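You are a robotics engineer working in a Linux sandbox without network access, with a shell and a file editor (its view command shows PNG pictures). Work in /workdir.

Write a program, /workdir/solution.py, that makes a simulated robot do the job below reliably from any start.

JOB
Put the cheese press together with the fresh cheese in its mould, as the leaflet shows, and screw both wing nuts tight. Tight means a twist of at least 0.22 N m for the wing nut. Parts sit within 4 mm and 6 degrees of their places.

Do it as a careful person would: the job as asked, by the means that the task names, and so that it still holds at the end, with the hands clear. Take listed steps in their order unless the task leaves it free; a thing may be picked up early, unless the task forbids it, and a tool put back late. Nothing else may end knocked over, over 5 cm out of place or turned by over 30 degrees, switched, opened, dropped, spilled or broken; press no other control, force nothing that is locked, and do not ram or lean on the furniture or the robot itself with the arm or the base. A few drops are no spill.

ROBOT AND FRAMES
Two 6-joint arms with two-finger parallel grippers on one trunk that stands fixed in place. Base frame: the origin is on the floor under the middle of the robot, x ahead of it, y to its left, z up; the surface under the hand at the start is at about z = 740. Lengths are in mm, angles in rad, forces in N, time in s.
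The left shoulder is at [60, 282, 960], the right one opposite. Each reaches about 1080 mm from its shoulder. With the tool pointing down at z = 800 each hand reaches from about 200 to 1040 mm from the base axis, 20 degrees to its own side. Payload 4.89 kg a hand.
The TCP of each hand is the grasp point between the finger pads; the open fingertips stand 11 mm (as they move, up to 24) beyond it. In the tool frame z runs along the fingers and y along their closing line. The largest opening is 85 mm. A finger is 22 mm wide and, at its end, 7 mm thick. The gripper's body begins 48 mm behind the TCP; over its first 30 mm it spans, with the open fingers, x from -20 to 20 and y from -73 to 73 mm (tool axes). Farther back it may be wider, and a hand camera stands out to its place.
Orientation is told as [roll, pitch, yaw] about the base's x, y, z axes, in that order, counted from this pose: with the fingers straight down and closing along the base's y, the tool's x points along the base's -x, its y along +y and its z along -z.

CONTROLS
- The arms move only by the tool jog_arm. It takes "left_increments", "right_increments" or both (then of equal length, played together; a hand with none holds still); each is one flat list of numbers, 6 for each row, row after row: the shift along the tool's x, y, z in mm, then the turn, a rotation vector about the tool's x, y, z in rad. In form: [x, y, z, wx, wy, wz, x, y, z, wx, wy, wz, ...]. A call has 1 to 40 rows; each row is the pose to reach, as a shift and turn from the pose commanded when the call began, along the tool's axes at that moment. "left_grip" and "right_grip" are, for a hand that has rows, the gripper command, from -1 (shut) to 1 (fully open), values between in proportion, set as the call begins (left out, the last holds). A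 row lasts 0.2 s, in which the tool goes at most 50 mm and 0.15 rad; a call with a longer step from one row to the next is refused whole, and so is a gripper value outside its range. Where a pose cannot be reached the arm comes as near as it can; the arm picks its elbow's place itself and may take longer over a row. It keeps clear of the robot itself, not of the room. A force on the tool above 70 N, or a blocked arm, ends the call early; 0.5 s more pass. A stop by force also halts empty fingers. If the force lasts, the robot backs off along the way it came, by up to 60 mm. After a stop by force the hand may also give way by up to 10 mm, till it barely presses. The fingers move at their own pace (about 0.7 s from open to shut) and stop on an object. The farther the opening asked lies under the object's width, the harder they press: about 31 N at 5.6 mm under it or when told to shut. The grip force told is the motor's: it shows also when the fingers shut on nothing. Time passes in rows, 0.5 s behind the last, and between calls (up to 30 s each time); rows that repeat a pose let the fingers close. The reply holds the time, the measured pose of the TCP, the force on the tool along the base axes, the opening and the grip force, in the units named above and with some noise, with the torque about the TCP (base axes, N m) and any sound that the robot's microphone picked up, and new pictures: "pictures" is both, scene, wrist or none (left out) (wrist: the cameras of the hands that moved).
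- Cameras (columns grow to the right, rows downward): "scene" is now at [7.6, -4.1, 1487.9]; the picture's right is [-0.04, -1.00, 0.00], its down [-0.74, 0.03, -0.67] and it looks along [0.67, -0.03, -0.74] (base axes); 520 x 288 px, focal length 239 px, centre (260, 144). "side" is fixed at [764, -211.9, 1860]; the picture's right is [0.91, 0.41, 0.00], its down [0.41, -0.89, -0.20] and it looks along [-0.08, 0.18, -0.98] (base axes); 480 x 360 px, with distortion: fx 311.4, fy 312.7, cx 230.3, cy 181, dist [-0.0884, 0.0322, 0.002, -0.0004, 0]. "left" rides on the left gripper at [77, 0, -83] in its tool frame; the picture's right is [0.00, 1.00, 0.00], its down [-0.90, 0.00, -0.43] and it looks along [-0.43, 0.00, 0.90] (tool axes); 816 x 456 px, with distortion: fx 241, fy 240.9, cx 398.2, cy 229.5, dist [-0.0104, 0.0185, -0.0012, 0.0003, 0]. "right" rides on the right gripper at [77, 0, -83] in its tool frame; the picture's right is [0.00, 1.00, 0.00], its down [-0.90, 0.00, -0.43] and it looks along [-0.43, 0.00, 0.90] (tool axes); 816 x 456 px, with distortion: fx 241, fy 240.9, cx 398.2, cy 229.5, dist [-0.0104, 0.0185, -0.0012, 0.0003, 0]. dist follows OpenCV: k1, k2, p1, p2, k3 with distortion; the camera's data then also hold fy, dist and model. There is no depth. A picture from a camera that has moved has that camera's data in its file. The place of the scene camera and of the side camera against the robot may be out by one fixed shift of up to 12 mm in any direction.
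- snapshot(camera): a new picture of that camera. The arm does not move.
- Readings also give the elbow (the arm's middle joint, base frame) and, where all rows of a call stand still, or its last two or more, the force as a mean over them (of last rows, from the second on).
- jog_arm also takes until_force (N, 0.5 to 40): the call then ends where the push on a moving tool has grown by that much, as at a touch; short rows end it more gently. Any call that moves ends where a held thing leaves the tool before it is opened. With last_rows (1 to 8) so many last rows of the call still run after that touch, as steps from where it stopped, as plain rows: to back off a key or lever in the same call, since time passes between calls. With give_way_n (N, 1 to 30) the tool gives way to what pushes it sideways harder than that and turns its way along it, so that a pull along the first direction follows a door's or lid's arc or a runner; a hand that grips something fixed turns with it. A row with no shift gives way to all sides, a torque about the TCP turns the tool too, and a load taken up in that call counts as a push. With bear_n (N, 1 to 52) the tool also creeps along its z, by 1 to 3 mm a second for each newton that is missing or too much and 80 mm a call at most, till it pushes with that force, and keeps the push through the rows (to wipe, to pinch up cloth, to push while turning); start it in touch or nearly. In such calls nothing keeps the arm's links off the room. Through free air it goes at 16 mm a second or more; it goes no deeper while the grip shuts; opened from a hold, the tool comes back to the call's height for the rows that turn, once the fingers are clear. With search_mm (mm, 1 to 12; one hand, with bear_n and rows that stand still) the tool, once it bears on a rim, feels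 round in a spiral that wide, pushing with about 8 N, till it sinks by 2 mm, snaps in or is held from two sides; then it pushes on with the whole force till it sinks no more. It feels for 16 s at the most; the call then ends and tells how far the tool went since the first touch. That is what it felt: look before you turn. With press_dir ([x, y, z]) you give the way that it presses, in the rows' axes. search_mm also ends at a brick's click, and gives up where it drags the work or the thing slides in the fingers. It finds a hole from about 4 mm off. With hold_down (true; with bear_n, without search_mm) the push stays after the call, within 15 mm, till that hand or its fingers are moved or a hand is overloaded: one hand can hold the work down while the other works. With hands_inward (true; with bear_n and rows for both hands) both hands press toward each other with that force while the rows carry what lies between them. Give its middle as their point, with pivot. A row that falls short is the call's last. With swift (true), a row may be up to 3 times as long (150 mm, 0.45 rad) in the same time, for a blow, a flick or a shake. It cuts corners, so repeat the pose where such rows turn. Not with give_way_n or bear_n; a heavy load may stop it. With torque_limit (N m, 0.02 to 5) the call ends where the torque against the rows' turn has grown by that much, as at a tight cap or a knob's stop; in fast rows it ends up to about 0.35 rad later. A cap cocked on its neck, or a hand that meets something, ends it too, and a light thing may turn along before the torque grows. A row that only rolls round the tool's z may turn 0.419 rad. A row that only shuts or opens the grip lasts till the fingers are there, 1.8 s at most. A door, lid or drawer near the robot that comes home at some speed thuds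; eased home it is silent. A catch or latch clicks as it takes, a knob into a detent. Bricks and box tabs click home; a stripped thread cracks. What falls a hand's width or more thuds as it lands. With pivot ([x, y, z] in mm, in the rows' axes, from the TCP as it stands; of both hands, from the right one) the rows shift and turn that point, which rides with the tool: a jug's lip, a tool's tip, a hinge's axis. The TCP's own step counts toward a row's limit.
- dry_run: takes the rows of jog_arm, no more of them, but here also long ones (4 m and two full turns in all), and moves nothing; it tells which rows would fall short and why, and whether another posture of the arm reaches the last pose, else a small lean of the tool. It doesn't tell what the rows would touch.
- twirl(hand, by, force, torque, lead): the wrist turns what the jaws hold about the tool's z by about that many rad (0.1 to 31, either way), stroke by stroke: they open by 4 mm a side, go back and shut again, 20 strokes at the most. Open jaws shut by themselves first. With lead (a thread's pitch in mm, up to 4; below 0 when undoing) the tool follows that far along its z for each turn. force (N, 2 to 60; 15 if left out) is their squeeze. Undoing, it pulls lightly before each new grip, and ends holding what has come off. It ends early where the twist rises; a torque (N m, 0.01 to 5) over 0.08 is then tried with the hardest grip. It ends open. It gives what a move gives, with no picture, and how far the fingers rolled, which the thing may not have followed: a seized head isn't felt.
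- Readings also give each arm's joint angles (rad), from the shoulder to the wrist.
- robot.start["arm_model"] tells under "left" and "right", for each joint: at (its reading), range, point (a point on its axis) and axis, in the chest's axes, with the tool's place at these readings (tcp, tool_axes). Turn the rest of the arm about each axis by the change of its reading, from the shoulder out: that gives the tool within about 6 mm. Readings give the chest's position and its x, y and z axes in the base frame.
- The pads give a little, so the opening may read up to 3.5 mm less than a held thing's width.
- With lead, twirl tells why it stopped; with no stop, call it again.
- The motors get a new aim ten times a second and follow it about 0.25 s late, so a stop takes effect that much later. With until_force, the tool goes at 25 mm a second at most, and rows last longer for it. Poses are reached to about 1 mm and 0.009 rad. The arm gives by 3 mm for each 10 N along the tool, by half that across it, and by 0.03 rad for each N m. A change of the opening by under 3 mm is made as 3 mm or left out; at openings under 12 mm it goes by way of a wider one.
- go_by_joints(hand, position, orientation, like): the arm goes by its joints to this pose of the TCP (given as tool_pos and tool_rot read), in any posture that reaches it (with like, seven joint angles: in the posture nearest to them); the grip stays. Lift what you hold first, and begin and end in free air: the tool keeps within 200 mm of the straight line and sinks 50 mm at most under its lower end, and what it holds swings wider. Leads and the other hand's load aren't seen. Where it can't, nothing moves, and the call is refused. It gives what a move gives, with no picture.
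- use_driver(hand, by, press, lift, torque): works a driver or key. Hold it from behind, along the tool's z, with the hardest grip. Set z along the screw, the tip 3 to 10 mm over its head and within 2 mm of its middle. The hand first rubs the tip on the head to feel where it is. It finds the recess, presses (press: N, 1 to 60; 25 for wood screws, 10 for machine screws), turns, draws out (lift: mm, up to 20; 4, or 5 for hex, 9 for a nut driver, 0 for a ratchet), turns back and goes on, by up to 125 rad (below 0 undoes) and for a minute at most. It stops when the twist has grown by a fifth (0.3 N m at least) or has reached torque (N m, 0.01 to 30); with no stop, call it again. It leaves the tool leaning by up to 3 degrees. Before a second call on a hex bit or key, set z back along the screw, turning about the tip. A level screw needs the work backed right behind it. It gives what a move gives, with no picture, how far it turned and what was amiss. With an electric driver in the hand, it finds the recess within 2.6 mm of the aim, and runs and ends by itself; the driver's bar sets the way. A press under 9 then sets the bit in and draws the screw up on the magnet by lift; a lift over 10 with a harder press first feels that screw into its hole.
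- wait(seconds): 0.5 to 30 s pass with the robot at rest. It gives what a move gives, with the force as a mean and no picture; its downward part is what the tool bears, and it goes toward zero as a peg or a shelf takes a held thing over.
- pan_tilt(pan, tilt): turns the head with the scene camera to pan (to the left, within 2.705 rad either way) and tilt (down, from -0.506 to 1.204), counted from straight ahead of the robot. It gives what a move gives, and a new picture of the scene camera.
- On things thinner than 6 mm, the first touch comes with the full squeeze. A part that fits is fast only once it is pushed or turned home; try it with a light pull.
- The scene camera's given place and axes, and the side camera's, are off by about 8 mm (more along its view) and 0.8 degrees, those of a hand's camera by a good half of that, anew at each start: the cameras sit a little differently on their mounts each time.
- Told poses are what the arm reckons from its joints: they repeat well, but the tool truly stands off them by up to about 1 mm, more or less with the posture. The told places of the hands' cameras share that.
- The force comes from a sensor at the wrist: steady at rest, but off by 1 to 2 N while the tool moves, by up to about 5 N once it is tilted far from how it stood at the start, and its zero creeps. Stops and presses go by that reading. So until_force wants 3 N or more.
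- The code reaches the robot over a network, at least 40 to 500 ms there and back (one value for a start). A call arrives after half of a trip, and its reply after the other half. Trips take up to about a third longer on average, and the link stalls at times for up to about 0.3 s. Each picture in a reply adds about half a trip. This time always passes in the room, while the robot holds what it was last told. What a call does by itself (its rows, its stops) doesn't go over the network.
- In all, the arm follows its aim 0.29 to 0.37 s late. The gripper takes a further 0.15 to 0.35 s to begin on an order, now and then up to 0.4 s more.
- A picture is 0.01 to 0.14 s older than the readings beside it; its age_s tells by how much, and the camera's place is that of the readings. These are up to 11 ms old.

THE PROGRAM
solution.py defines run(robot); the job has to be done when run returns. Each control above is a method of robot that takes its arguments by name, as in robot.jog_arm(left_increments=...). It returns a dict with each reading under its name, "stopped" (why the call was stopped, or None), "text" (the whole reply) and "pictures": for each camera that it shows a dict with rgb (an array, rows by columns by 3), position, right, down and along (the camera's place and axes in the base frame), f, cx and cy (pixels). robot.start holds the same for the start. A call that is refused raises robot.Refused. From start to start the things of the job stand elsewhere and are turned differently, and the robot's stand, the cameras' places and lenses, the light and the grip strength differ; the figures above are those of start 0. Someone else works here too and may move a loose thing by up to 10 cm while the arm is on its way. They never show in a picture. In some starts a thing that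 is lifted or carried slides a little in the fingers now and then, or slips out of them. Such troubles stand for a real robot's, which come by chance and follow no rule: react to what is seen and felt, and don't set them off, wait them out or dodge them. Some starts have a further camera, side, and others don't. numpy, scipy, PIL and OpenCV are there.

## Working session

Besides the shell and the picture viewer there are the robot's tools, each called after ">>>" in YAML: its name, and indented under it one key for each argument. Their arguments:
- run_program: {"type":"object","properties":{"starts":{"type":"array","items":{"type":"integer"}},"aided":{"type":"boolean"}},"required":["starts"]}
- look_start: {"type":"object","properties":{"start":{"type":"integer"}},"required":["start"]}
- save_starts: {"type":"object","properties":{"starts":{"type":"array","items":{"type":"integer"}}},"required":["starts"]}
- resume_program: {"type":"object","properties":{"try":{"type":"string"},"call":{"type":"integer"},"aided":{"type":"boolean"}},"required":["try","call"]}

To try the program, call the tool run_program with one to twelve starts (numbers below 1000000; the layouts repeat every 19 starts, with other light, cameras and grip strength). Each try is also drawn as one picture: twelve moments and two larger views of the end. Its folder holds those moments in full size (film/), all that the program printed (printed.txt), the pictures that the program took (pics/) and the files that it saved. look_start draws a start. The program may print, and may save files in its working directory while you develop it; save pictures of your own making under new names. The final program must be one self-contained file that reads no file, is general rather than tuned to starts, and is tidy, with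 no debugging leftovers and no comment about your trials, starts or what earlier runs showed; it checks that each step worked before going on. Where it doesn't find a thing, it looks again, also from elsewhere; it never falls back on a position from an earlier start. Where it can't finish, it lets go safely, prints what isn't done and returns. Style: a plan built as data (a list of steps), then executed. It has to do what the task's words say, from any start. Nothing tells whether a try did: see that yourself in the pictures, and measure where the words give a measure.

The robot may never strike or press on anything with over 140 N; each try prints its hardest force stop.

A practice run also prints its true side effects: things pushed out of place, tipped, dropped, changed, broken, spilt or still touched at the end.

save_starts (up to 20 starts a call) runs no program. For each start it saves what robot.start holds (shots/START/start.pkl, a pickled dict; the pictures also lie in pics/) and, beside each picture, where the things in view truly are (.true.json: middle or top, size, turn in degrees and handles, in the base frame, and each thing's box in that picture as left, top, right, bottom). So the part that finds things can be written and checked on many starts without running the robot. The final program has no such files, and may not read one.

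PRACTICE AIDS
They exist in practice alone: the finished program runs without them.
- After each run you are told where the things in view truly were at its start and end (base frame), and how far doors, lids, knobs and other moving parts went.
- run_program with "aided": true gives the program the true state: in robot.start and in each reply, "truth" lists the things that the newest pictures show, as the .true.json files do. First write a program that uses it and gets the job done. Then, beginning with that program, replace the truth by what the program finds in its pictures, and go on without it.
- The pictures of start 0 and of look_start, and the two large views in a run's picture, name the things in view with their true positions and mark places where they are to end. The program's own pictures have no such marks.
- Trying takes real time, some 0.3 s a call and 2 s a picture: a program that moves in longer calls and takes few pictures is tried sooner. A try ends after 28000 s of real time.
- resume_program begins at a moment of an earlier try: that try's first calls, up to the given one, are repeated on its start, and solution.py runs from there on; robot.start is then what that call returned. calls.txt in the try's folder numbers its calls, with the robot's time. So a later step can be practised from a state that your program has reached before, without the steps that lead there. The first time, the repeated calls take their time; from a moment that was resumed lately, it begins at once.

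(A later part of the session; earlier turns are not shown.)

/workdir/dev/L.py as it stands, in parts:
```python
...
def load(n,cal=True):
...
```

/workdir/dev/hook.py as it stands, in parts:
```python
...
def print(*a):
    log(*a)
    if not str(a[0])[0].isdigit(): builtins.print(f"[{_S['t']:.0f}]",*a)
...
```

```bash
cd /workdir; sed -n '/screw a wing/,$p' runs/022_start43/log.txt | grep -vE "\] stroke [0-9]+ [0-9]|torque_limit" | sed -E "s/\('base', [^)]*\), //; s/\(' bar', \[[^]]*\], [-0-9.]*,/(bar/" | cut -c1-300 | sed -n '8,64p'
```

```text
[818|452]   held wing nut shift [-1.  -0.7 -0.1] turn [-0.1  0.5 -0. ] q 0.64 err [-0.2 -0.6  0.6] tilt 0.9/1 dyaw -0.1 w 43.2
[821|454]   held wing nut shift [-1.1 -0.7 -0. ] turn [ 0.   1.  -0.1] q 0.60 err [-0.1  0.4  0.8] tilt 1.2/0 dyaw -0.0 w 43.2
[823|456]   held wing nut shift [-1.1 -0.8 -0. ] turn [ 0.1  1.2 -0.1] q 0.59 err [-1.  -0.3  0.1] tilt 1.3/0 dyaw -0.0 w 43.2
[823|456]   refit press base shift [ 0.3 -0.2  0.4] q [0.88, 1.01, 0.92] err [ 0.4 -1.4  2.4] tilt 2.6/0 dyaw 0.4
[823|456]   refit rod ends shift [-0.2 -1.  -0.4] q [0.57, 0.78, 0.81] err [ 0.2 -1.8  0.4] tilt 4.5/0 dyaw 0.0
[829|459]   lower short -0.5 F [ 0.5  0.9 -0.2] off [ 0.1  0.4 -0.5] stop
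[829|460] on tip j7 -2.136 tcp [ 756.9 -121.  1004.5] F [ 0.5  0.9 -0.2] T [-0.06, 0.11, -0.01] w 43.2 [(bar 0), ('llar', [754.0, 50.0, 952.0], 119.0, 0), ('llar', [757.0, -120.0, 952.0], 92.0, 0), (' nut', [757.0, -121.0, 987.0], -135.0, 1)]
[833|461]    > jog_arm {'bear_n': 4} pos [ 756.9 -120.6  991. ] F [-0.6  0.2  3.8] T [0.01, -0.07, 0.03] w 43.2  
[833|462] rolled j7 0.97 tcp [ 756.9 -120.6  991. ] F [-0.6  0.2  3.8] T [0.01, -0.07, 0.03] w 43.2 [(bar 0), ('llar', [754.0, 50.0, 952.0], 119.0, 0), ('llar', [757.0, -121.0, 952.0], 92.0, 0), (' nut', [757.0, -120.0, 974.0], 48.0, 0)]
[836|464] pull stopped in row 5 (right hand): the force on the tool changed by as much as was asked; the commanded pose now lies on the row's line, as far along as the tool got -0.1 j7 0.97 tcp [ 756.9 -120.6  990.9] F [0.2 0.9 0.5] T [-0.05, 0.03, 0.02] w 43.2 [(bar 0), ('llar', [754.0, 50.0, 952.0
[877|466]    > twirl {'hand': 'right', 'by': 31, 'lead': 1.25, 'torque': 0.06} pos [ 756.7 -120.8  987.8] F [ 0.3 -0.1  0.3] T [-0.06, 0.01, 0.03] w 19.2 the grip shut on nothing fingers rolled: 2.601 strokes: 3
[877|467] twirled j7 -0.606 tcp [ 756.7 -120.8  987.8] F [ 0.3 -0.1  0.3] T [-0.06, 0.01, 0.03] w 19.2 [(bar 0), ('llar', [754.0, 50.0, 952.0], 119.0, 0), ('llar', [757.0, -121.0, 952.0], 92.0, 0), (' nut', [757.0, -120.0, 973.0], -106.0, 0)]
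[902|468]    > twirl {'hand': 'right', 'by': 31, 'lead': 1.25, 'torque': 0.06} pos [ 757.  -120.3  987.5] F [ 0.7 -0.4  0.6] T [0.02, 0.12, -0.03] w 29.2 the twist at the wrist rose to the torque asked for fingers rolled: 3.438 strokes: 4
[902|469] twirled j7 -0.319 tcp [ 757.  -120.3  987.5] F [ 0.7 -0.4  0.6] T [0.02, 0.12, -0.03] w 29.2 [(bar 0), ('llar', [754.0, 49.0, 952.0], 119.0, 0), ('llar', [757.0, -121.0, 952.0], 92.0, 0), (' nut', [757.0, -120.0, 973.0], -177.0, 0)]
[915|470]    > twirl {'hand': 'right', 'by': 31, 'lead': 1.25, 'torque': 0.06} pos [ 756.9 -120.4  987.6] F [ 0.6 -0.5 -0.2] T [0.06, 0.11, -0.02] w 29.2 the twist at the wrist rose to the torque asked for fingers rolled: 0.384 strokes: 2
[915|471] twirled j7 0.061 tcp [ 756.9 -120.4  987.6] F [ 0.6 -0.5 -0.2] T [0.06, 0.11, -0.02] w 29.2 [(bar 0), ('llar', [754.0, 49.0, 952.0], 119.0, 0), ('llar', [757.0, -121.0, 952.0], 92.0, 0), (' nut', [757.0, -120.0, 973.0], 161.0, 0)]
[918|473] 16. screw a wing nut down a rod
[927|478]   refit wing nut shift [1.2 0.4 1.2] q [0.85, 0.79] err [-0.3 -0.7  1. ] tilt 90.0/90 dyaw -0.4
[932|481]   gripped wing nut right w 43.2 f 25.3 at [ 607.5 -397.   764.1   -0.3   -0. ] place [ 574.2 -396.1  762.5    3.1    0. ] merit -6
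[940|484]   held wing nut shift [-0.3 -0.6  0. ] turn [-0.1 -0.5  0.3] q 0.56 err [-0.9 -0.6  0.2] tilt 89.7/90 dyaw 25.5 w 43.2
[945|486]   lower short 1.8 F [1.2 0.  0.8] off [-0.2  0.2  1.8] stop
[958|494]   refit wing nut shift [ 2.4 -4.8  0.3] q [0.35, 0.22] err [ 1.6 -1.1  0.1] tilt 89.7/90 dyaw 5.5
[958|494]   trouble: the wing nut is no longer where it was seen
[977|503]   hunted wing nut [ 579.3 -399.6  749.4] err [ 0.3 -0.6 -0.6] tilt 91.0/90 dyaw -6.0
[987|508]   refit wing nut shift [ 1.4 -0.5  0.6] q [0.68, 0.6] err [ 1.6 -1.1  0. ] tilt 91.1/90 dyaw -4.8
[992|511]   gripped wing nut right w 43.2 f 24.3 at [ 567.4 -399.6  765.8   -0.    -0.7] place [ 589.5 -384.8  764.1    0.8    0.9] merit -19
[999|514]   held wing nut shift [ 1.9 -0.5 -0.5] turn [ 0.6  6.4 -0.4] q 0.72 err [ 1.3 -0.9  2.1] tilt 6.5/9 dyaw -0.7 w 43.2
[1003|516]   lower short 3.2 F [ 0.1 -1.  -0.3] off [0.1 0.2 3.2] stop
[1012|523]   refit wing nut shift [-1.4 -0.5  0.4] q [0.53, 0.55] err [ 0.8 -0.6 -0.4] tilt 0.0/0 dyaw 0.6
[1017|526]   gripped wing nut right w 43.2 f 25.1 at [ 576.8 -396.6  768.5    0.5    0. ] place [ 753.7   46.6 1004.6    0.8    0. ] merit -2
[1026|529]   held wing nut shift [-1.  -0.7 -0.1] turn [-0.1  0.9  0.2] q 0.72 err [ 0.1 -0.7  0.8] tilt 1.0/0 dyaw 0.4 w 43.2
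[1029|531]   held wing nut shift [-1.  -0.7 -0. ] turn [-0.1  1.3  0.2] q 0.75 err [ 0.1 -0.9  0.2] tilt 0.9/0 dyaw -0.2 w 43.2
[1031|533]   held wing nut shift [-1.1 -0.8  0. ] turn [0.  1.7 0.2] q 0.73 err [ 1.  -0.8  0. ] tilt 1.5/0 dyaw -0.3 w 43.2
[1031|533]   refit press base shift [-1.8 -0.7  2.3] q [1.07, 1.07, 1.05] err [-1.4 -2.1  4.6] tilt 4.5/0 dyaw 0.3
[1031|533]   refit rod ends shift [-0.8  2.7 -0.1] q [0.2, 0.0, 0.34] err [-2.4  0.3  2.7] tilt 7.9/0 dyaw 1.2
[1037|536]   lower short 0.5 F [0.1 0.1 0.8] off [ 0.2 -0.1  0.5] stop
[1037|537] on tip j7 -0.351 tcp [ 748.5   45.2 1005.7] F [0.1 0.1 0.8] T [-0.06, 0.04, -0.01] w 43.2 [(bar 0), ('llar', [754.0, 49.0, 952.0], 119.0, 0), ('llar', [757.0, -121.0, 952.0], 92.0, 0), (' nut', [749.0, 45.0, 989.0], -46.0, 2), (' nut', [757.0, -120.0, 973.0], 161.0, 0)]
[1041|538]    > jog_arm {'bear_n': 4} pos [ 748.1   45.9 1005.7] F [-0.1  1.8  5. ] T [-0.02, 0.02, -0.03] w 43.2  
[1041|539] rolled j7 2.745 tcp [ 748.1   45.9 1005.7] F [-0.1  1.8  5. ] T [-0.02, 0.02, -0.03] w 43.2 [(bar 0), ('llar', [754.0, 49.0, 952.0], 119.0, 0), ('llar', [757.0, -121.0, 952.0], 92.0, 0), (' nut', [749.0, 47.0, 989.0], 137.0, 2), (' nut', [757.0, -120.0, 973.0], 161.0, 0)]
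[1043|541] pull None 0.1 j7 2.745 tcp [ 748.1   45.8 1005.8] F [0.1 0.4 0.4] T [-0.09, 0.03, -0.03] w 43.2 [(bar 0), ('llar', [754.0, 49.0, 952.0], 119.0, 0), ('llar', [757.0, -121.0, 952.0], 92.0, 0), (' nut', [749.0, 46.0, 989.0], 137.0, 1), (' nut', [757.0, -120.0, 973.0], 161.0, 0)]
[1046|543]    > jog_arm {'right_grip': 0.22352941176470598} pos [ 748.2   45.6 1002.7] F [0.1 0.2 0.5] T [-0.06, 0.01, -0.01] w 51.6  heard: thud
[1054|547] stroke j7 2.742 tcp [ 748.4   45.1 1002.5] F [ 0.8  0.4 -0.3] T [-0.08, 0.13, -0.01] w 37.5 [(bar 0), ('llar', [754.0, 49.0, 952.0], 119.0, 0), ('llar', [757.0, -121.0, 952.0], 92.0, 0), (' nut', [757.0, -120.0, 973.0], 161.0, 0)]
[1112|572] stroke j7 2.745 tcp [747.9  45.1 998.7] F [0.7 0.  0.5] T [-0.01, 0.13, -0.01] w 38.1 [(bar 0), ('llar', [754.0, 49.0, 952.0], 119.0, 0), ('llar', [757.0, -121.0, 952.0], 92.0, 0), (' nut', [757.0, -120.0, 973.0], 161.0, 0)]
[1170|597] stroke j7 2.74 tcp [748.6  45.  995.4] F [ 1.3 -0.2  0.7] T [-0.01, 0.21, -0.02] w 38.1 [(bar 0), ('llar', [754.0, 49.0, 952.0], 119.0, 0), ('llar', [757.0, -121.0, 952.0], 92.0, 0), (' nut', [757.0, -120.0, 973.0], 161.0, 0)]
[1228|622] stroke j7 2.742 tcp [748.8  45.5 991.8] F [1.4 0.  0.3] T [-0.03, 0.22, -0.01] w 38.1 [(bar 0), ('llar', [754.0, 49.0, 952.0], 119.0, 0), ('llar', [757.0, -121.0, 952.0], 92.0, 0), (' nut', [757.0, -120.0, 973.0], 161.0, 0)]
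[1286|647] stroke j7 2.745 tcp [748.4  45.6 987.8] F [0.9 0.1 0.3] T [-0.06, 0.13, -0.03] w 38.1 [(bar 0), ('llar', [754.0, 49.0, 952.0], 119.0, 0), ('llar', [757.0, -121.0, 952.0], 92.0, 0), (' nut', [757.0, -120.0, 973.0], 161.0, 0)]
[1344|672] stroke j7 2.742 tcp [748.4  45.6 984.8] F [1.2 0.7 0.6] T [-0.12, 0.2, -0.02] w 38.1 [(bar 0), ('llar', [754.0, 49.0, 952.0], 119.0, 0), ('llar', [757.0, -121.0, 952.0], 92.0, 0), (' nut', [757.0, -120.0, 973.0], 161.0, 0)]
[1402|697] stroke j7 2.745 tcp [748.7  45.6 981. ] F [0.3 0.1 0.5] T [-0.03, 0.06, -0.01] w 38.1 [(bar 0), ('llar', [754.0, 49.0, 952.0], 119.0, 0), ('llar', [757.0, -121.0, 952.0], 92.0, 0), (' nut', [757.0, -120.0, 973.0], 161.0, 0)]
[1460|722] stroke j7 2.744 tcp [748.7  45.7 976.9] F [0.6 0.7 0.4] T [-0.11, 0.13, 0.0] w 38.1 [(bar 0), ('llar', [754.0, 49.0, 952.0], 119.0, 0), ('llar', [757.0, -121.0, 952.0], 92.0, 0), (' nut', [757.0, -120.0, 973.0], 161.0, 0)]
[1518|747] stroke j7 2.745 tcp [748.7  46.  973.3] F [ 0.5 -0.2  0.1] T [0.01, 0.1, -0.01] w 38.1 [(bar 0), ('llar', [754.0, 49.0, 952.0], 119.0, 0), ('llar', [757.0, -121.0, 952.0], 92.0, 0), (' nut', [757.0, -120.0, 973.0], 161.0, 0)]
[1575|772] stroke j7 2.744 tcp [749.   45.8 970.1] F [ 0.8 -0.2  1.1] T [0.0, 0.12, -0.02] w 38.1 [(bar 0), ('llar', [754.0, 49.0, 952.0], 119.0, 0), ('llar', [757.0, -121.0, 952.0], 92.0, 0), (' nut', [757.0, -120.0, 973.0], 161.0, 0)]
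[1633|797] stroke j7 2.745 tcp [748.8  45.7 966.9] F [ 0.2 -0.1  0.4] T [0.01, 0.05, -0.01] w 38.3 [(bar 0), ('llar', [754.0, 49.0, 952.0], 119.0, 0), ('llar', [757.0, -121.0, 952.0], 92.0, 0), (' nut', [757.0, -120.0, 973.0], 161.0, 0)]
[1692|822] stroke j7 2.744 tcp [749.1  45.9 962.8] F [ 0.6 -0.4  0.8] T [0.02, 0.1, -0.03] w 38.3 [(bar 0), ('llar', [754.0, 49.0, 952.0], 119.0, 0), ('llar', [757.0, -121.0, 952.0], 92.0, 0), (' nut', [757.0, -120.0, 973.0], 161.0, 0)]
[1750|847] stroke j7 2.742 tcp [749.   46.  959.5] F [ 0.4 -0.3  0.7] T [0.01, 0.05, -0.03] w 38.3 [(bar 0), ('llar', [754.0, 49.0, 952.0], 119.0, 0), ('llar', [757.0, -121.0, 952.0], 92.0, 0), (' nut', [757.0, -120.0, 973.0], 161.0, 0)]
[1808|872] stroke j7 2.745 tcp [748.9  45.9 955.9] F [ 0.6 -0.2  0.6] T [0.01, 0.1, -0.02] w 38.3 [(bar 0), ('llar', [754.0, 49.0, 952.0], 119.0, 0), ('llar', [757.0, -121.0, 952.0], 92.0, 0), (' nut', [757.0, -120.0, 973.0], 161.0, 0)]
[1820|878] 17. tighten both wing nuts
[1820|878] The press is put together and both wing nuts are tight.
```

```bash
cd /workdir; for s in 41 45; do echo == $s; sed -n '/screw a wing/,$p' runs/022_start$s/log.txt | grep -vE "\] stroke [0-9]+ [0-9]|torque_limit|held wing" | sed -E "s/\(' bar', \[[^]]*\], [-0-9.]*,/(bar/; s/\('llar[^)]*\), //g" | cut -c1-250 | grep -E 'trouble|>|rod ends|on tip|pull|twirled|screw' | head -22; done; grep -B6 -A3 'no clear way' runs/022_start39/log.txt | cut -c1-200
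```

```text
== 41
[743|410] 15. screw a wing nut down a rod
[867|473]   refit rod ends shift [ 3.6  1.3 -0.2] q [0.0, 0.38, 0.12] err [5.3 1.9 2.5] tilt 36.5/0 dyaw 2.1
[870|474]    > jog_arm {} pos [662.5 -45.6 978.9] F [-1.6 -0.2 17. ] T [-0.1, 0.15, -0.01] w 43.6  
[870|474]   trouble: the right arm did not get there (None)
[871|475]   trouble: the right arm did not get there (None)
[933|499]   refit rod ends shift [ 3.5  2.6 -0. ] q [0.08] err [7.1 6.9 2.8] tilt 58.7/0 dyaw 0.1
[933|499]   trouble: can't make out the rod ends
[984|521]   refit rod ends shift [0. 0. 0.] q [] err [15.5 61.8  3.1] tilt 81.9/0 dyaw -4.8
[984|521]   trouble: can't make out the rod ends
[988|523]    > jog_arm {} pos [631.4 -80.8 918.7] F [-1.8  1.3  5.3] T [0.19, -0.02, 0.0] w 43.2 stopped in row 6 (left hand): the force on the tool passed its limit at 91 N (the readings are from after the stop); the commanded pose is now the measur
[988|523]   trouble: the left arm did not get there (stopped in row 6 (left hand): the force on the tool passed its limit at 91 N (the readings are from after the stop); the commanded pose is now the measured one)
[990|524]    > jog_arm {} pos [631.8 -80.3 948.7] F [-0.2  0.4 -0.8] T [-0.02, -0.02, -0.02] w 43.2  stops so far: 1, the hardest at 91 N
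[993|525]    > jog_arm {} pos [ 497.1 -176.4  800.9] F [ 0.1  0.3 -1.1] T [-0.01, 0.03, 0.01] w 43.2  stops so far: 1, the hardest at 91 N
[995|527]    > jog_arm {} pos [ 497.4 -176.2  777.3] F [-1.   0.5 -0.4] T [-0.03, -0.13, 0.05] w 43.2  stops so far: 1, the hardest at 91 N
[998|528]    > jog_arm {'until_force': 4} pos [ 497.5 -176.4  764.6] F [-1.1  0.9  1.8] T [-0.05, -0.08, 0.02] w 43.2  stops so far: 1, the hardest at 91 N
[1000|529]    > jog_arm {'left_grip': 0.22352941176470598} pos [ 497.3 -176.5  763.6] F [-0.6  0.3 -0.3] T [-0.02, -0.06, 0.04] w 52.0  stops so far: 1, the hardest at 91 N
[1001|530]    > jog_arm {} pos [ 497.4 -176.6  812.5] F [-0.8  0.8 -1.2] T [-0.07, -0.08, 0.01] w 52.0  stops so far: 1, the hardest at 91 N
[1019|531]    > jog_arm {'left_grip': 0.3176470588235294} pos [ 497.3 -176.6  812.4] F [-0.6  0.7 -1.4] T [-0.06, -0.06, 0.01] w 56.0  stops so far: 1, the hardest at 91 N
[1021|532]    > jog_arm {} pos [ 563.2 -176.   839.6] F [-0.5  0.  -0.2] T [0.02, -0.05, 0.01] w 56.0  stops so far: 1, the hardest at 91 N
[1022|534]    > jog_arm {} pos [ 498.4 -175.2  816.9] F [-0.9 -0.2 -0.5] T [0.05, -0.11, 0.02] w 56.0  stops so far: 1, the hardest at 91 N
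[1024|536]    > jog_arm {} pos [ 497.2 -174.2  805.5] F [-0.4  0.1 -0.6] T [0.02, -0.04, 0.01] w 56.0  stops so far: 1, the hardest at 91 N
[1026|537]    > jog_arm {'until_force': 6} pos [ 498.5 -174.5  770.3] F [-1.2  0.5 -0.3] T [-0.02, -0.15, 0.03] w 56.0  stops so far: 1, the hardest at 91 N
== 45
[732|390] 15. screw a wing nut down a rod
[778|409]    > jog_arm {} pos [ 422.3 -234.4  829.3] F [ 0.2 -0.1 -0.3] T [0.05, 0.1, 0.03] w 55.9  left hand out of reach, approached as far as the arm can: row 9 (row 9: the arm would meet the other arm; short by 6.0 mm and 0.035 rad)
[831|438]   refit rod ends shift [ 1.   0.8 -0.1] q [0.0, 0.02, 0.05] err [ 0.3 -0.5  1.9] tilt 24.2/0 dyaw 1.4
[831|438]   trouble: can't make out the rod ends
[878|462]   refit rod ends shift [ 2.8  0.5 -0.4] q [0.03, 0.0, 0.0] err [-4.9 -0.8  1.7] tilt 40.7/0 dyaw 2.0
[878|462]   trouble: can't make out the rod ends
[916|484]   refit rod ends shift [0. 0. 0.] q [] err [-25.3  -8.    2. ] tilt 64.2/0 dyaw 6.0
[916|484]   trouble: can't make out the rod ends
[964|503]    > jog_arm {} pos [ 802.  -240.7  921.2] F [-1.9  9.5  0.2] T [-0.2, -0.05, 0.09] w 43.5  
[966|505]    > jog_arm {} pos [ 766.1 -199.   914.1] F [ 6.6 -7.7 27.7] T [-0.92, -0.09, 0.11] w 43.5  
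[966|505]   trouble: the right arm did not get there (None)
[967|506]   trouble: the right arm did not get there (None)
[971|508]    > jog_arm {} pos [ 707.1 -251.7  922.1] F [7.  2.1 2.3] T [-0.05, 0.47, -0.17] w 42.9 stopped in row 9 (right hand): the force on the tool passed its limit at 107 N (the readings are from after the stop); the commanded pose is now the me
[971|508]   trouble: the right arm did not get there (stopped in row 9 (right hand): the force on the tool passed its limit at 107 N (the readings are from after the stop); the commanded pose is now the measured one)
[972|509]    > jog_arm {} pos [ 706.2 -252.2  948.9] F [ 4.7  1.8 -1.5] T [-0.16, 0.17, -0.16] w 42.9  stops so far: 1, the hardest at 107 N
[974|510]    > jog_arm {} pos [ 678.6 -281.9  920.2] F [ 5.5  2.1 -0.2] T [-0.09, 0.28, -0.21] w 42.9 stopped in row 6 (right hand): the force on the tool passed its limit at 112 N (the readings are from after the stop); the commanded pose is now the
[974|510]   trouble: the right arm did not get there (stopped in row 6 (right hand): the force on the tool passed its limit at 112 N (the readings are from after the stop); the commanded pose is now the measured one)
[974|510] Not done: screw a wing nut down a rod; screw a wing nut down a rod; tighten both wing nuts.
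[980|511]    > jog_arm {} pos [ 358.7 -435.1 1125.6] F [ 1.4  0.1 -0.6] T [-0.03, 0.18, 0.02] w 42.9  stops so far: 2, the hardest at 112 N
<run_path>.Trouble: the right arm did not get there (None)
[271|142]   refit press base shift [ 0.8  0.8 -2.7] q [0.88, 0.5] err [ 0.3 -0.2 -1. ] tilt 0.0/0 dyaw -0.3
[271|142]   refit cheese shift [2.  0.3 2.1] q [0.65, 0.54] err [ 1.4  0.1 -1.1] tilt 2.1/0
[271|142]   seated cheese off [-2.   1.3  0. ] z 39.9 
[271|142] 6. lay the follower on the cheese
[282|148]   refit follower shift [ 0.6  0.7 -0. ] q [0.77, 0.64] err [-0.1  1.1 -0.9] tilt 0.0/0
[287|151]   gripped follower left w 18.0 f 31.2 at [811.9 224.1 785.2   0.8   0. ] place [565.6 -24.  864.9   0.8   0. ] merit 3
[288|152]   trouble: no clear way there
[293|155]   held follower shift [0.5 0.9 0.1] turn [-0.3 -0.7 -0. ] q 0.54 err [-0.5  0.8 -1.3] tilt 0.7/0 w 18.0
[298|157]   lower short 0.1 F [0.7 0.4 0.5] off [ 0.1 -0.1  0.1] stop
[312|165]   refit follower shift [ 1.   0.2 -0.2] q [0.87, 0.67] err [ 0.4  0.9 -0.8] tilt 0.0/0
```

```bash
cd /workdir/dev; cat > s5.py <<'E'
import pickle,sys,glob,numpy as np
for d in sorted(glob.glob('/workdir/runs/'+sys.argv[1])):
    L=pickle.load(open(d+'/looks.pkl','rb'))['looks']; last=None; out=[]
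    for l in L:
        b=[t for t in l['truth'] if t['name']=='cheese press base']
        if b:
            c=np.r_[b[0]['centre'][:2],b[0]['yaw']]
            if last is None or np.abs(c-last).max()>1.5: out.append(f"{l['n']}:{c.astype(int).tolist()}"); last=c
    print(d[-7:],' '.join(out))
E
python s5.py '022*'; cd ..; for s in 39 41 43 45; do echo == $s; grep -E 'seated|bear_n|lower short [4-9]|lower short [0-9]{2}' runs/022_start$s/log.txt | sed -E 's/^\[([0-9]+)\|[0-9]+\] */\1 /; s/seated //; s/  +/ /g; s/ 0\. \]/]/' | cut -c1-150 | tr '\n' ';'; echo; done
```

```text
start39 5:[565, -25, 93] 249:[563, -27, 95] 491:[587, -30, 77]
start41 5:[651, 33, -84] 260:[648, 36, -86] 497:[654, 24, -80] 519:[651, -63, -78] 521:[643, -36, -76] 526:[650, -40, -81] 541:[714, 5, -99] 543:[714, -41, -85] 545:[714, -37, -85]
start43 5:[755, -35, 91]
start45 5:[715, -174, 164] 388:[714, -171, 164] 482:[733, -171, 158] 504:[767, -246, 146]
== 39
120 whey tray off [-0.4 0.3] z 31.2 yaw 0.4;154 strainer off [0.6 1.3] z 35.3 ;195 mould off [0.7 1.6] z 40.3 ;241 cheese off [-4. 1. -0.] z 38.8 ;271 cheese off [-2. 1.3] z 39.9 ;344 follower off [0.1 0.9] z 82.3 ;423 pusher block off [-0.5 0.3 -0. ] z 91.5 ;461 lower short 67.8 F [ 1.1 -0.7 0.2] off [ 0.1 0.6 67.8] stop;482 > jog_arm {'bear_n': 5, 'search_mm': 3.5} pos [563.9 -43.2 905.4] F [-0.2 -0.5 1.7] T [0.02, 0.04, 0.03] w 36.0 stopped in row 2 (right hand): it ;490 bar off [-0.1 -1.5 -0. ] z 137.1 yaw -0.6;525 lower short 9.2 F [ 1.2 -0.1 0.1] off [1.1 0.4 9.2] stop;534 > jog_arm {'bear_n': 5, 'search_mm': 3.5} pos [ 568.9 -113.9 929.3] F [-0.8 -1. 2.8] T [0.08, -0.08, 0.02] w 25.2 stopped in row 2 (right hand): i;541 spacer off [-0.3 -0.3] z 156.2 ;572 lower short 62.1 F [1.4 0.4 2.3] off [ 0.4 0.3 62.1] stop;586 > jog_arm {'bear_n':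 5, 'search_mm': 3.5} pos [556.4 56.8 929.5] F [ 0.2 -0.8 2.1] T [0.09, 0.03, 0.02] w 25.5 stopped in row 2 (right hand): it s;593 spacer off [-0.3 0.2] z 155.7 ;629 lower short 37.9 F [ 0.9 -0.1 1.9] off [ 0.2 0.2 37.9] stop;637 > jog_arm {'bear_n': 5, 'search_mm': 3.5} pos [ 571.5 -112.7 951.4] F [ 0.5 -0.8 2.1] T [0.07, 0.07, 0.02] w 19.2 stopped in row 2 (right hand): i;644 spring off [-0.8 0.2 -0. ] z 167.4 ;692 spring off [ 2.2 0.9 -0. ] z 168.8 ;721 lower short 34.5 F [-0.4 -0.9 0.8] off [-0.3 0.5 34.5] stop;730 > jog_arm {'bear_n': 5, 'search_mm': 3.5} pos [ 570. -114.5 970.9] F [-0.3 -0.4 2.5] T [0.03, -0.04, 0.03] w 25.2 stopped in row 2 (right hand): i;738 collar off [ 0.5 -1.3 -0. ] z 200.7 ;772 lower short 34.3 F [-0.2 0. 1.4] off [ 0.3 0.1 34.3] stop;780 > jog_arm {'bear_n': 5, 'search_mm': 3.5} pos [556.7 57.2 972.1] F [-0.3 -0.5 1.7] T [0.05, -0.01, 0.02] w 26.0 stopped in row 2 (right hand): it ;789 collar off [-0.2 0.1 -0. ] z 206.7 ;905 > jog_arm {'bear_n': 4} pos [ 568.5 -112.6 991.7] F [3.4 2. 0.3] T [0.06, -0.11, 0.02] w 43.2 ;1284 > jog_arm {'bear_n': 4} pos [561.2 57. 984.5] F [ 0. -0.3 0.5] T [0.04, -0.02, 0.03] w 43.2 ;
== 41
117 whey tray off [ 0.2 0. -0. ] z 30.7 yaw -0.1;175 strainer off [ 0.7 -2.] z 35.5 ;214 mould off [ 0.1 -1.3] z 40.4 ;259 cheese off [ 6. -0.7] z 44.2 ;288 cheese off [ 3.5 -2.7] z 39.7 ;308 cheese off [-1. -0.8 -0. ] z 39.8 ;346 follower off [-3.8 0.8 -0. ] z 82.0 ;369 follower off [-0.5 -1. -0. ] z 81.7 ;415 pusher block off [-0.9 -0.6 -0. ] z 91.9 ;445 lower short 67.3 F [ 0.9 0.6 -0.7] off [ 0.4 -0. 67.3] stop;470 > jog_arm {'bear_n': 5, 'search_mm': 3.5} pos [645.7 51.6 904.6] F [-5.8 5.1 3.8] T [-0.09, 0.0, 0.12] w 36.0 the right tool went since the first ;478 bar off [0.1 0.3] z 137.3 yaw -0.5;519 spacer off [-0.2 0.3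] z 157.1 ;560 spacer off [0.2 0.1] z 155.9 ;602 spring off [-1.1 -1.8 -0. ] z 162.4 ;646 spring off [-3.4 2.9 -0. ] z 165.6 ;689 collar off [-0.5 1.3 -0. ] z 204.1 ;728 lower short 4.1 F [0.3 0.4 1.2] off [ 0.4 -0.4 4.1] stop;735 > jog_arm {'bear_n': 5, 'search_mm': 3.5} pos [642.4 118.7 970.1] F [0.3 1. 1.1] T [-0.1, -0.01, -0.01] w 26.0 stopped in row 2 (right hand): it s;743 collar off [-0.1 1.] z 200.4 ;
== 43
120 whey tray off [-1.2 -0.5 -0. ] z 30.0 yaw -0.4;154 strainer off [-1.6 -0.5] z 35.4 ;194 mould off [-2.1 0.7 -0. ] z 40.2 ;231 cheese off [ 1.9 3.8 -0. ] z 37.4 ;250 cheese off [ 2.6 3.5 -0. ] z 38.7 ;272 cheese off [-0.1 0.4 -0. ] z 38.7 ;314 follower off [-2.6 -0.8 -0. ] z 81.9 ;339 follower off [ 0.8 0.3 -0. ] z 80.9 ;392 pusher block off [ 0.9 -1.3] z 91.4 ;472 bar off [0.4 0.7] z 137.8 yaw -0.4;501 lower short 61.0 F [-0.5 0.7 0.4] off [-0. 0.8 61. ] stop;510 > jog_arm {'bear_n': 5, 'search_mm': 3.5} pos [ 756.9 -120.7 929.7] F [-1.3 1.8 5.7] T [-0.2, -0.01, -0.01] w 25.9 the right tool went since the f;518 spacer off [-0.1 0.2] z 156.3 ;563 spacer off [0.1 0.5] z 157.2 ;606 spring off [ 0.1 -2.7 -0. ] z 163.8 ;666 lower short 71.7 F [1.8 0.6 1.4] off [-0.2 0.3 71.7] stop;678 > jog_arm {'bear_n': 5, 'search_mm': 3.5} pos [741.3 54.8 949.9] F [1.5 0. 5. ] T [-0.11, 0.17, -0.08] w 19.2 the right tool went since the first ;688 spring off [-2.1 3.2 -0. ] z 168.0 ;729 collar off [ 0.4 0.7 -0. ] z 204.1 ;770 collar off [0.6 0.6] z 207.9 ;833 > jog_arm {'bear_n': 4} pos [ 756.9 -120.6 991. ] F [-0.6 0.2 3.8] T [0.01, -0.07, 0.03] w 43.2 ;1041 > jog_arm {'bear_n': 4} pos [ 748.1 45.9 1005.7] F [-0.1 1.8 5. ] T [-0.02, 0.02, -0.03] w 43.2 ;
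== 45
124 whey tray off [-1.7 -1.3] z 32.4 yaw -0.1;160 strainer off [-1.2 -0.5 -0. ] z 35.3 ;198 mould off [-1.3 -0.3 -0. ] z 40.3 ;235 cheese off [-6. 1.5 -0. ] z 38.9 ;254 cheese off [-3.2 1. -0. ] z 38.8 ;274 cheese off [-0.9 -0.1 -0. ] z 38.7 ;320 follower off [-0. 1. -0.] z 81.8 ;368 pusher block off [ 0.2 0.2 -0. ] z 92.2 ;401 lower short 89.7 F [-0.5 0.9 -9.5] off [-0.6 0.3 89.7] stop;415 > jog_arm {'bear_n': 5, 'search_mm': 3.5} pos [ 729. -177.2 937.2] F [ 3.9 -0.1 -0.7] T [-0.12, -0.01, 0.04] w 35.9 the right tool went since the ;416 lower short 30.9 F [ 0.7 0.5 -0.9] off [-1.1 0.1 30.9] stop;445 bar off [0.9 0.1] z 138.6 yaw 0.0;477 lower short 61.3 F [ 0.5 0.2 -0.5] off [ 0.5 0.2 61.3] stop;493 > jog_arm {'bear_n': 5, 'search_mm': 3.5} pos [ 793.9 -196.7 927.7] F [0.8 0.5 0.4] T [-0.09, 0.08, 0.02] w 25.1 stopped in row 2 (right hand): it;501 spacer off [ 1. -0.1] z 155.2 ;534 lower short 62.6 F [1.5 0.4 0.4] off [ 0.2 0.1 62.6] stop;542 > jog_arm {'bear_n': 5, 'search_mm': 3.5} pos [ 632.7 -147. 932.9] F [ 0.9 -0.1 -0.7] T [0.01, 0.1, 0.0] w 25.1 the right tool went since the firs;550 spacer off [ 0.4 -0.] z 155.9 ;593 spring off [ 3.4 -1.8 -0. ] z 163.5 ;639 spring off [ 2.2 -2.9] z 172.3 ;681 collar off [ 1.1 -0.1 -0. ] z 202.6 ;713 lower short 29.4 F [ 0.7 0.2 -1.4] off [ 0.2 0.6 29.4] stop;724 > jog_arm {'bear_n': 5, 'search_mm': 3.5} pos [ 631.3 -147.6 968.2] F [-0.1 0.2] T [0.03, 0.13, -0.01] w 25.9 stopped in row 2 (right hand): it sa;732 collar off [-0.2 0.7 -0. ] z 199.9 ;
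```

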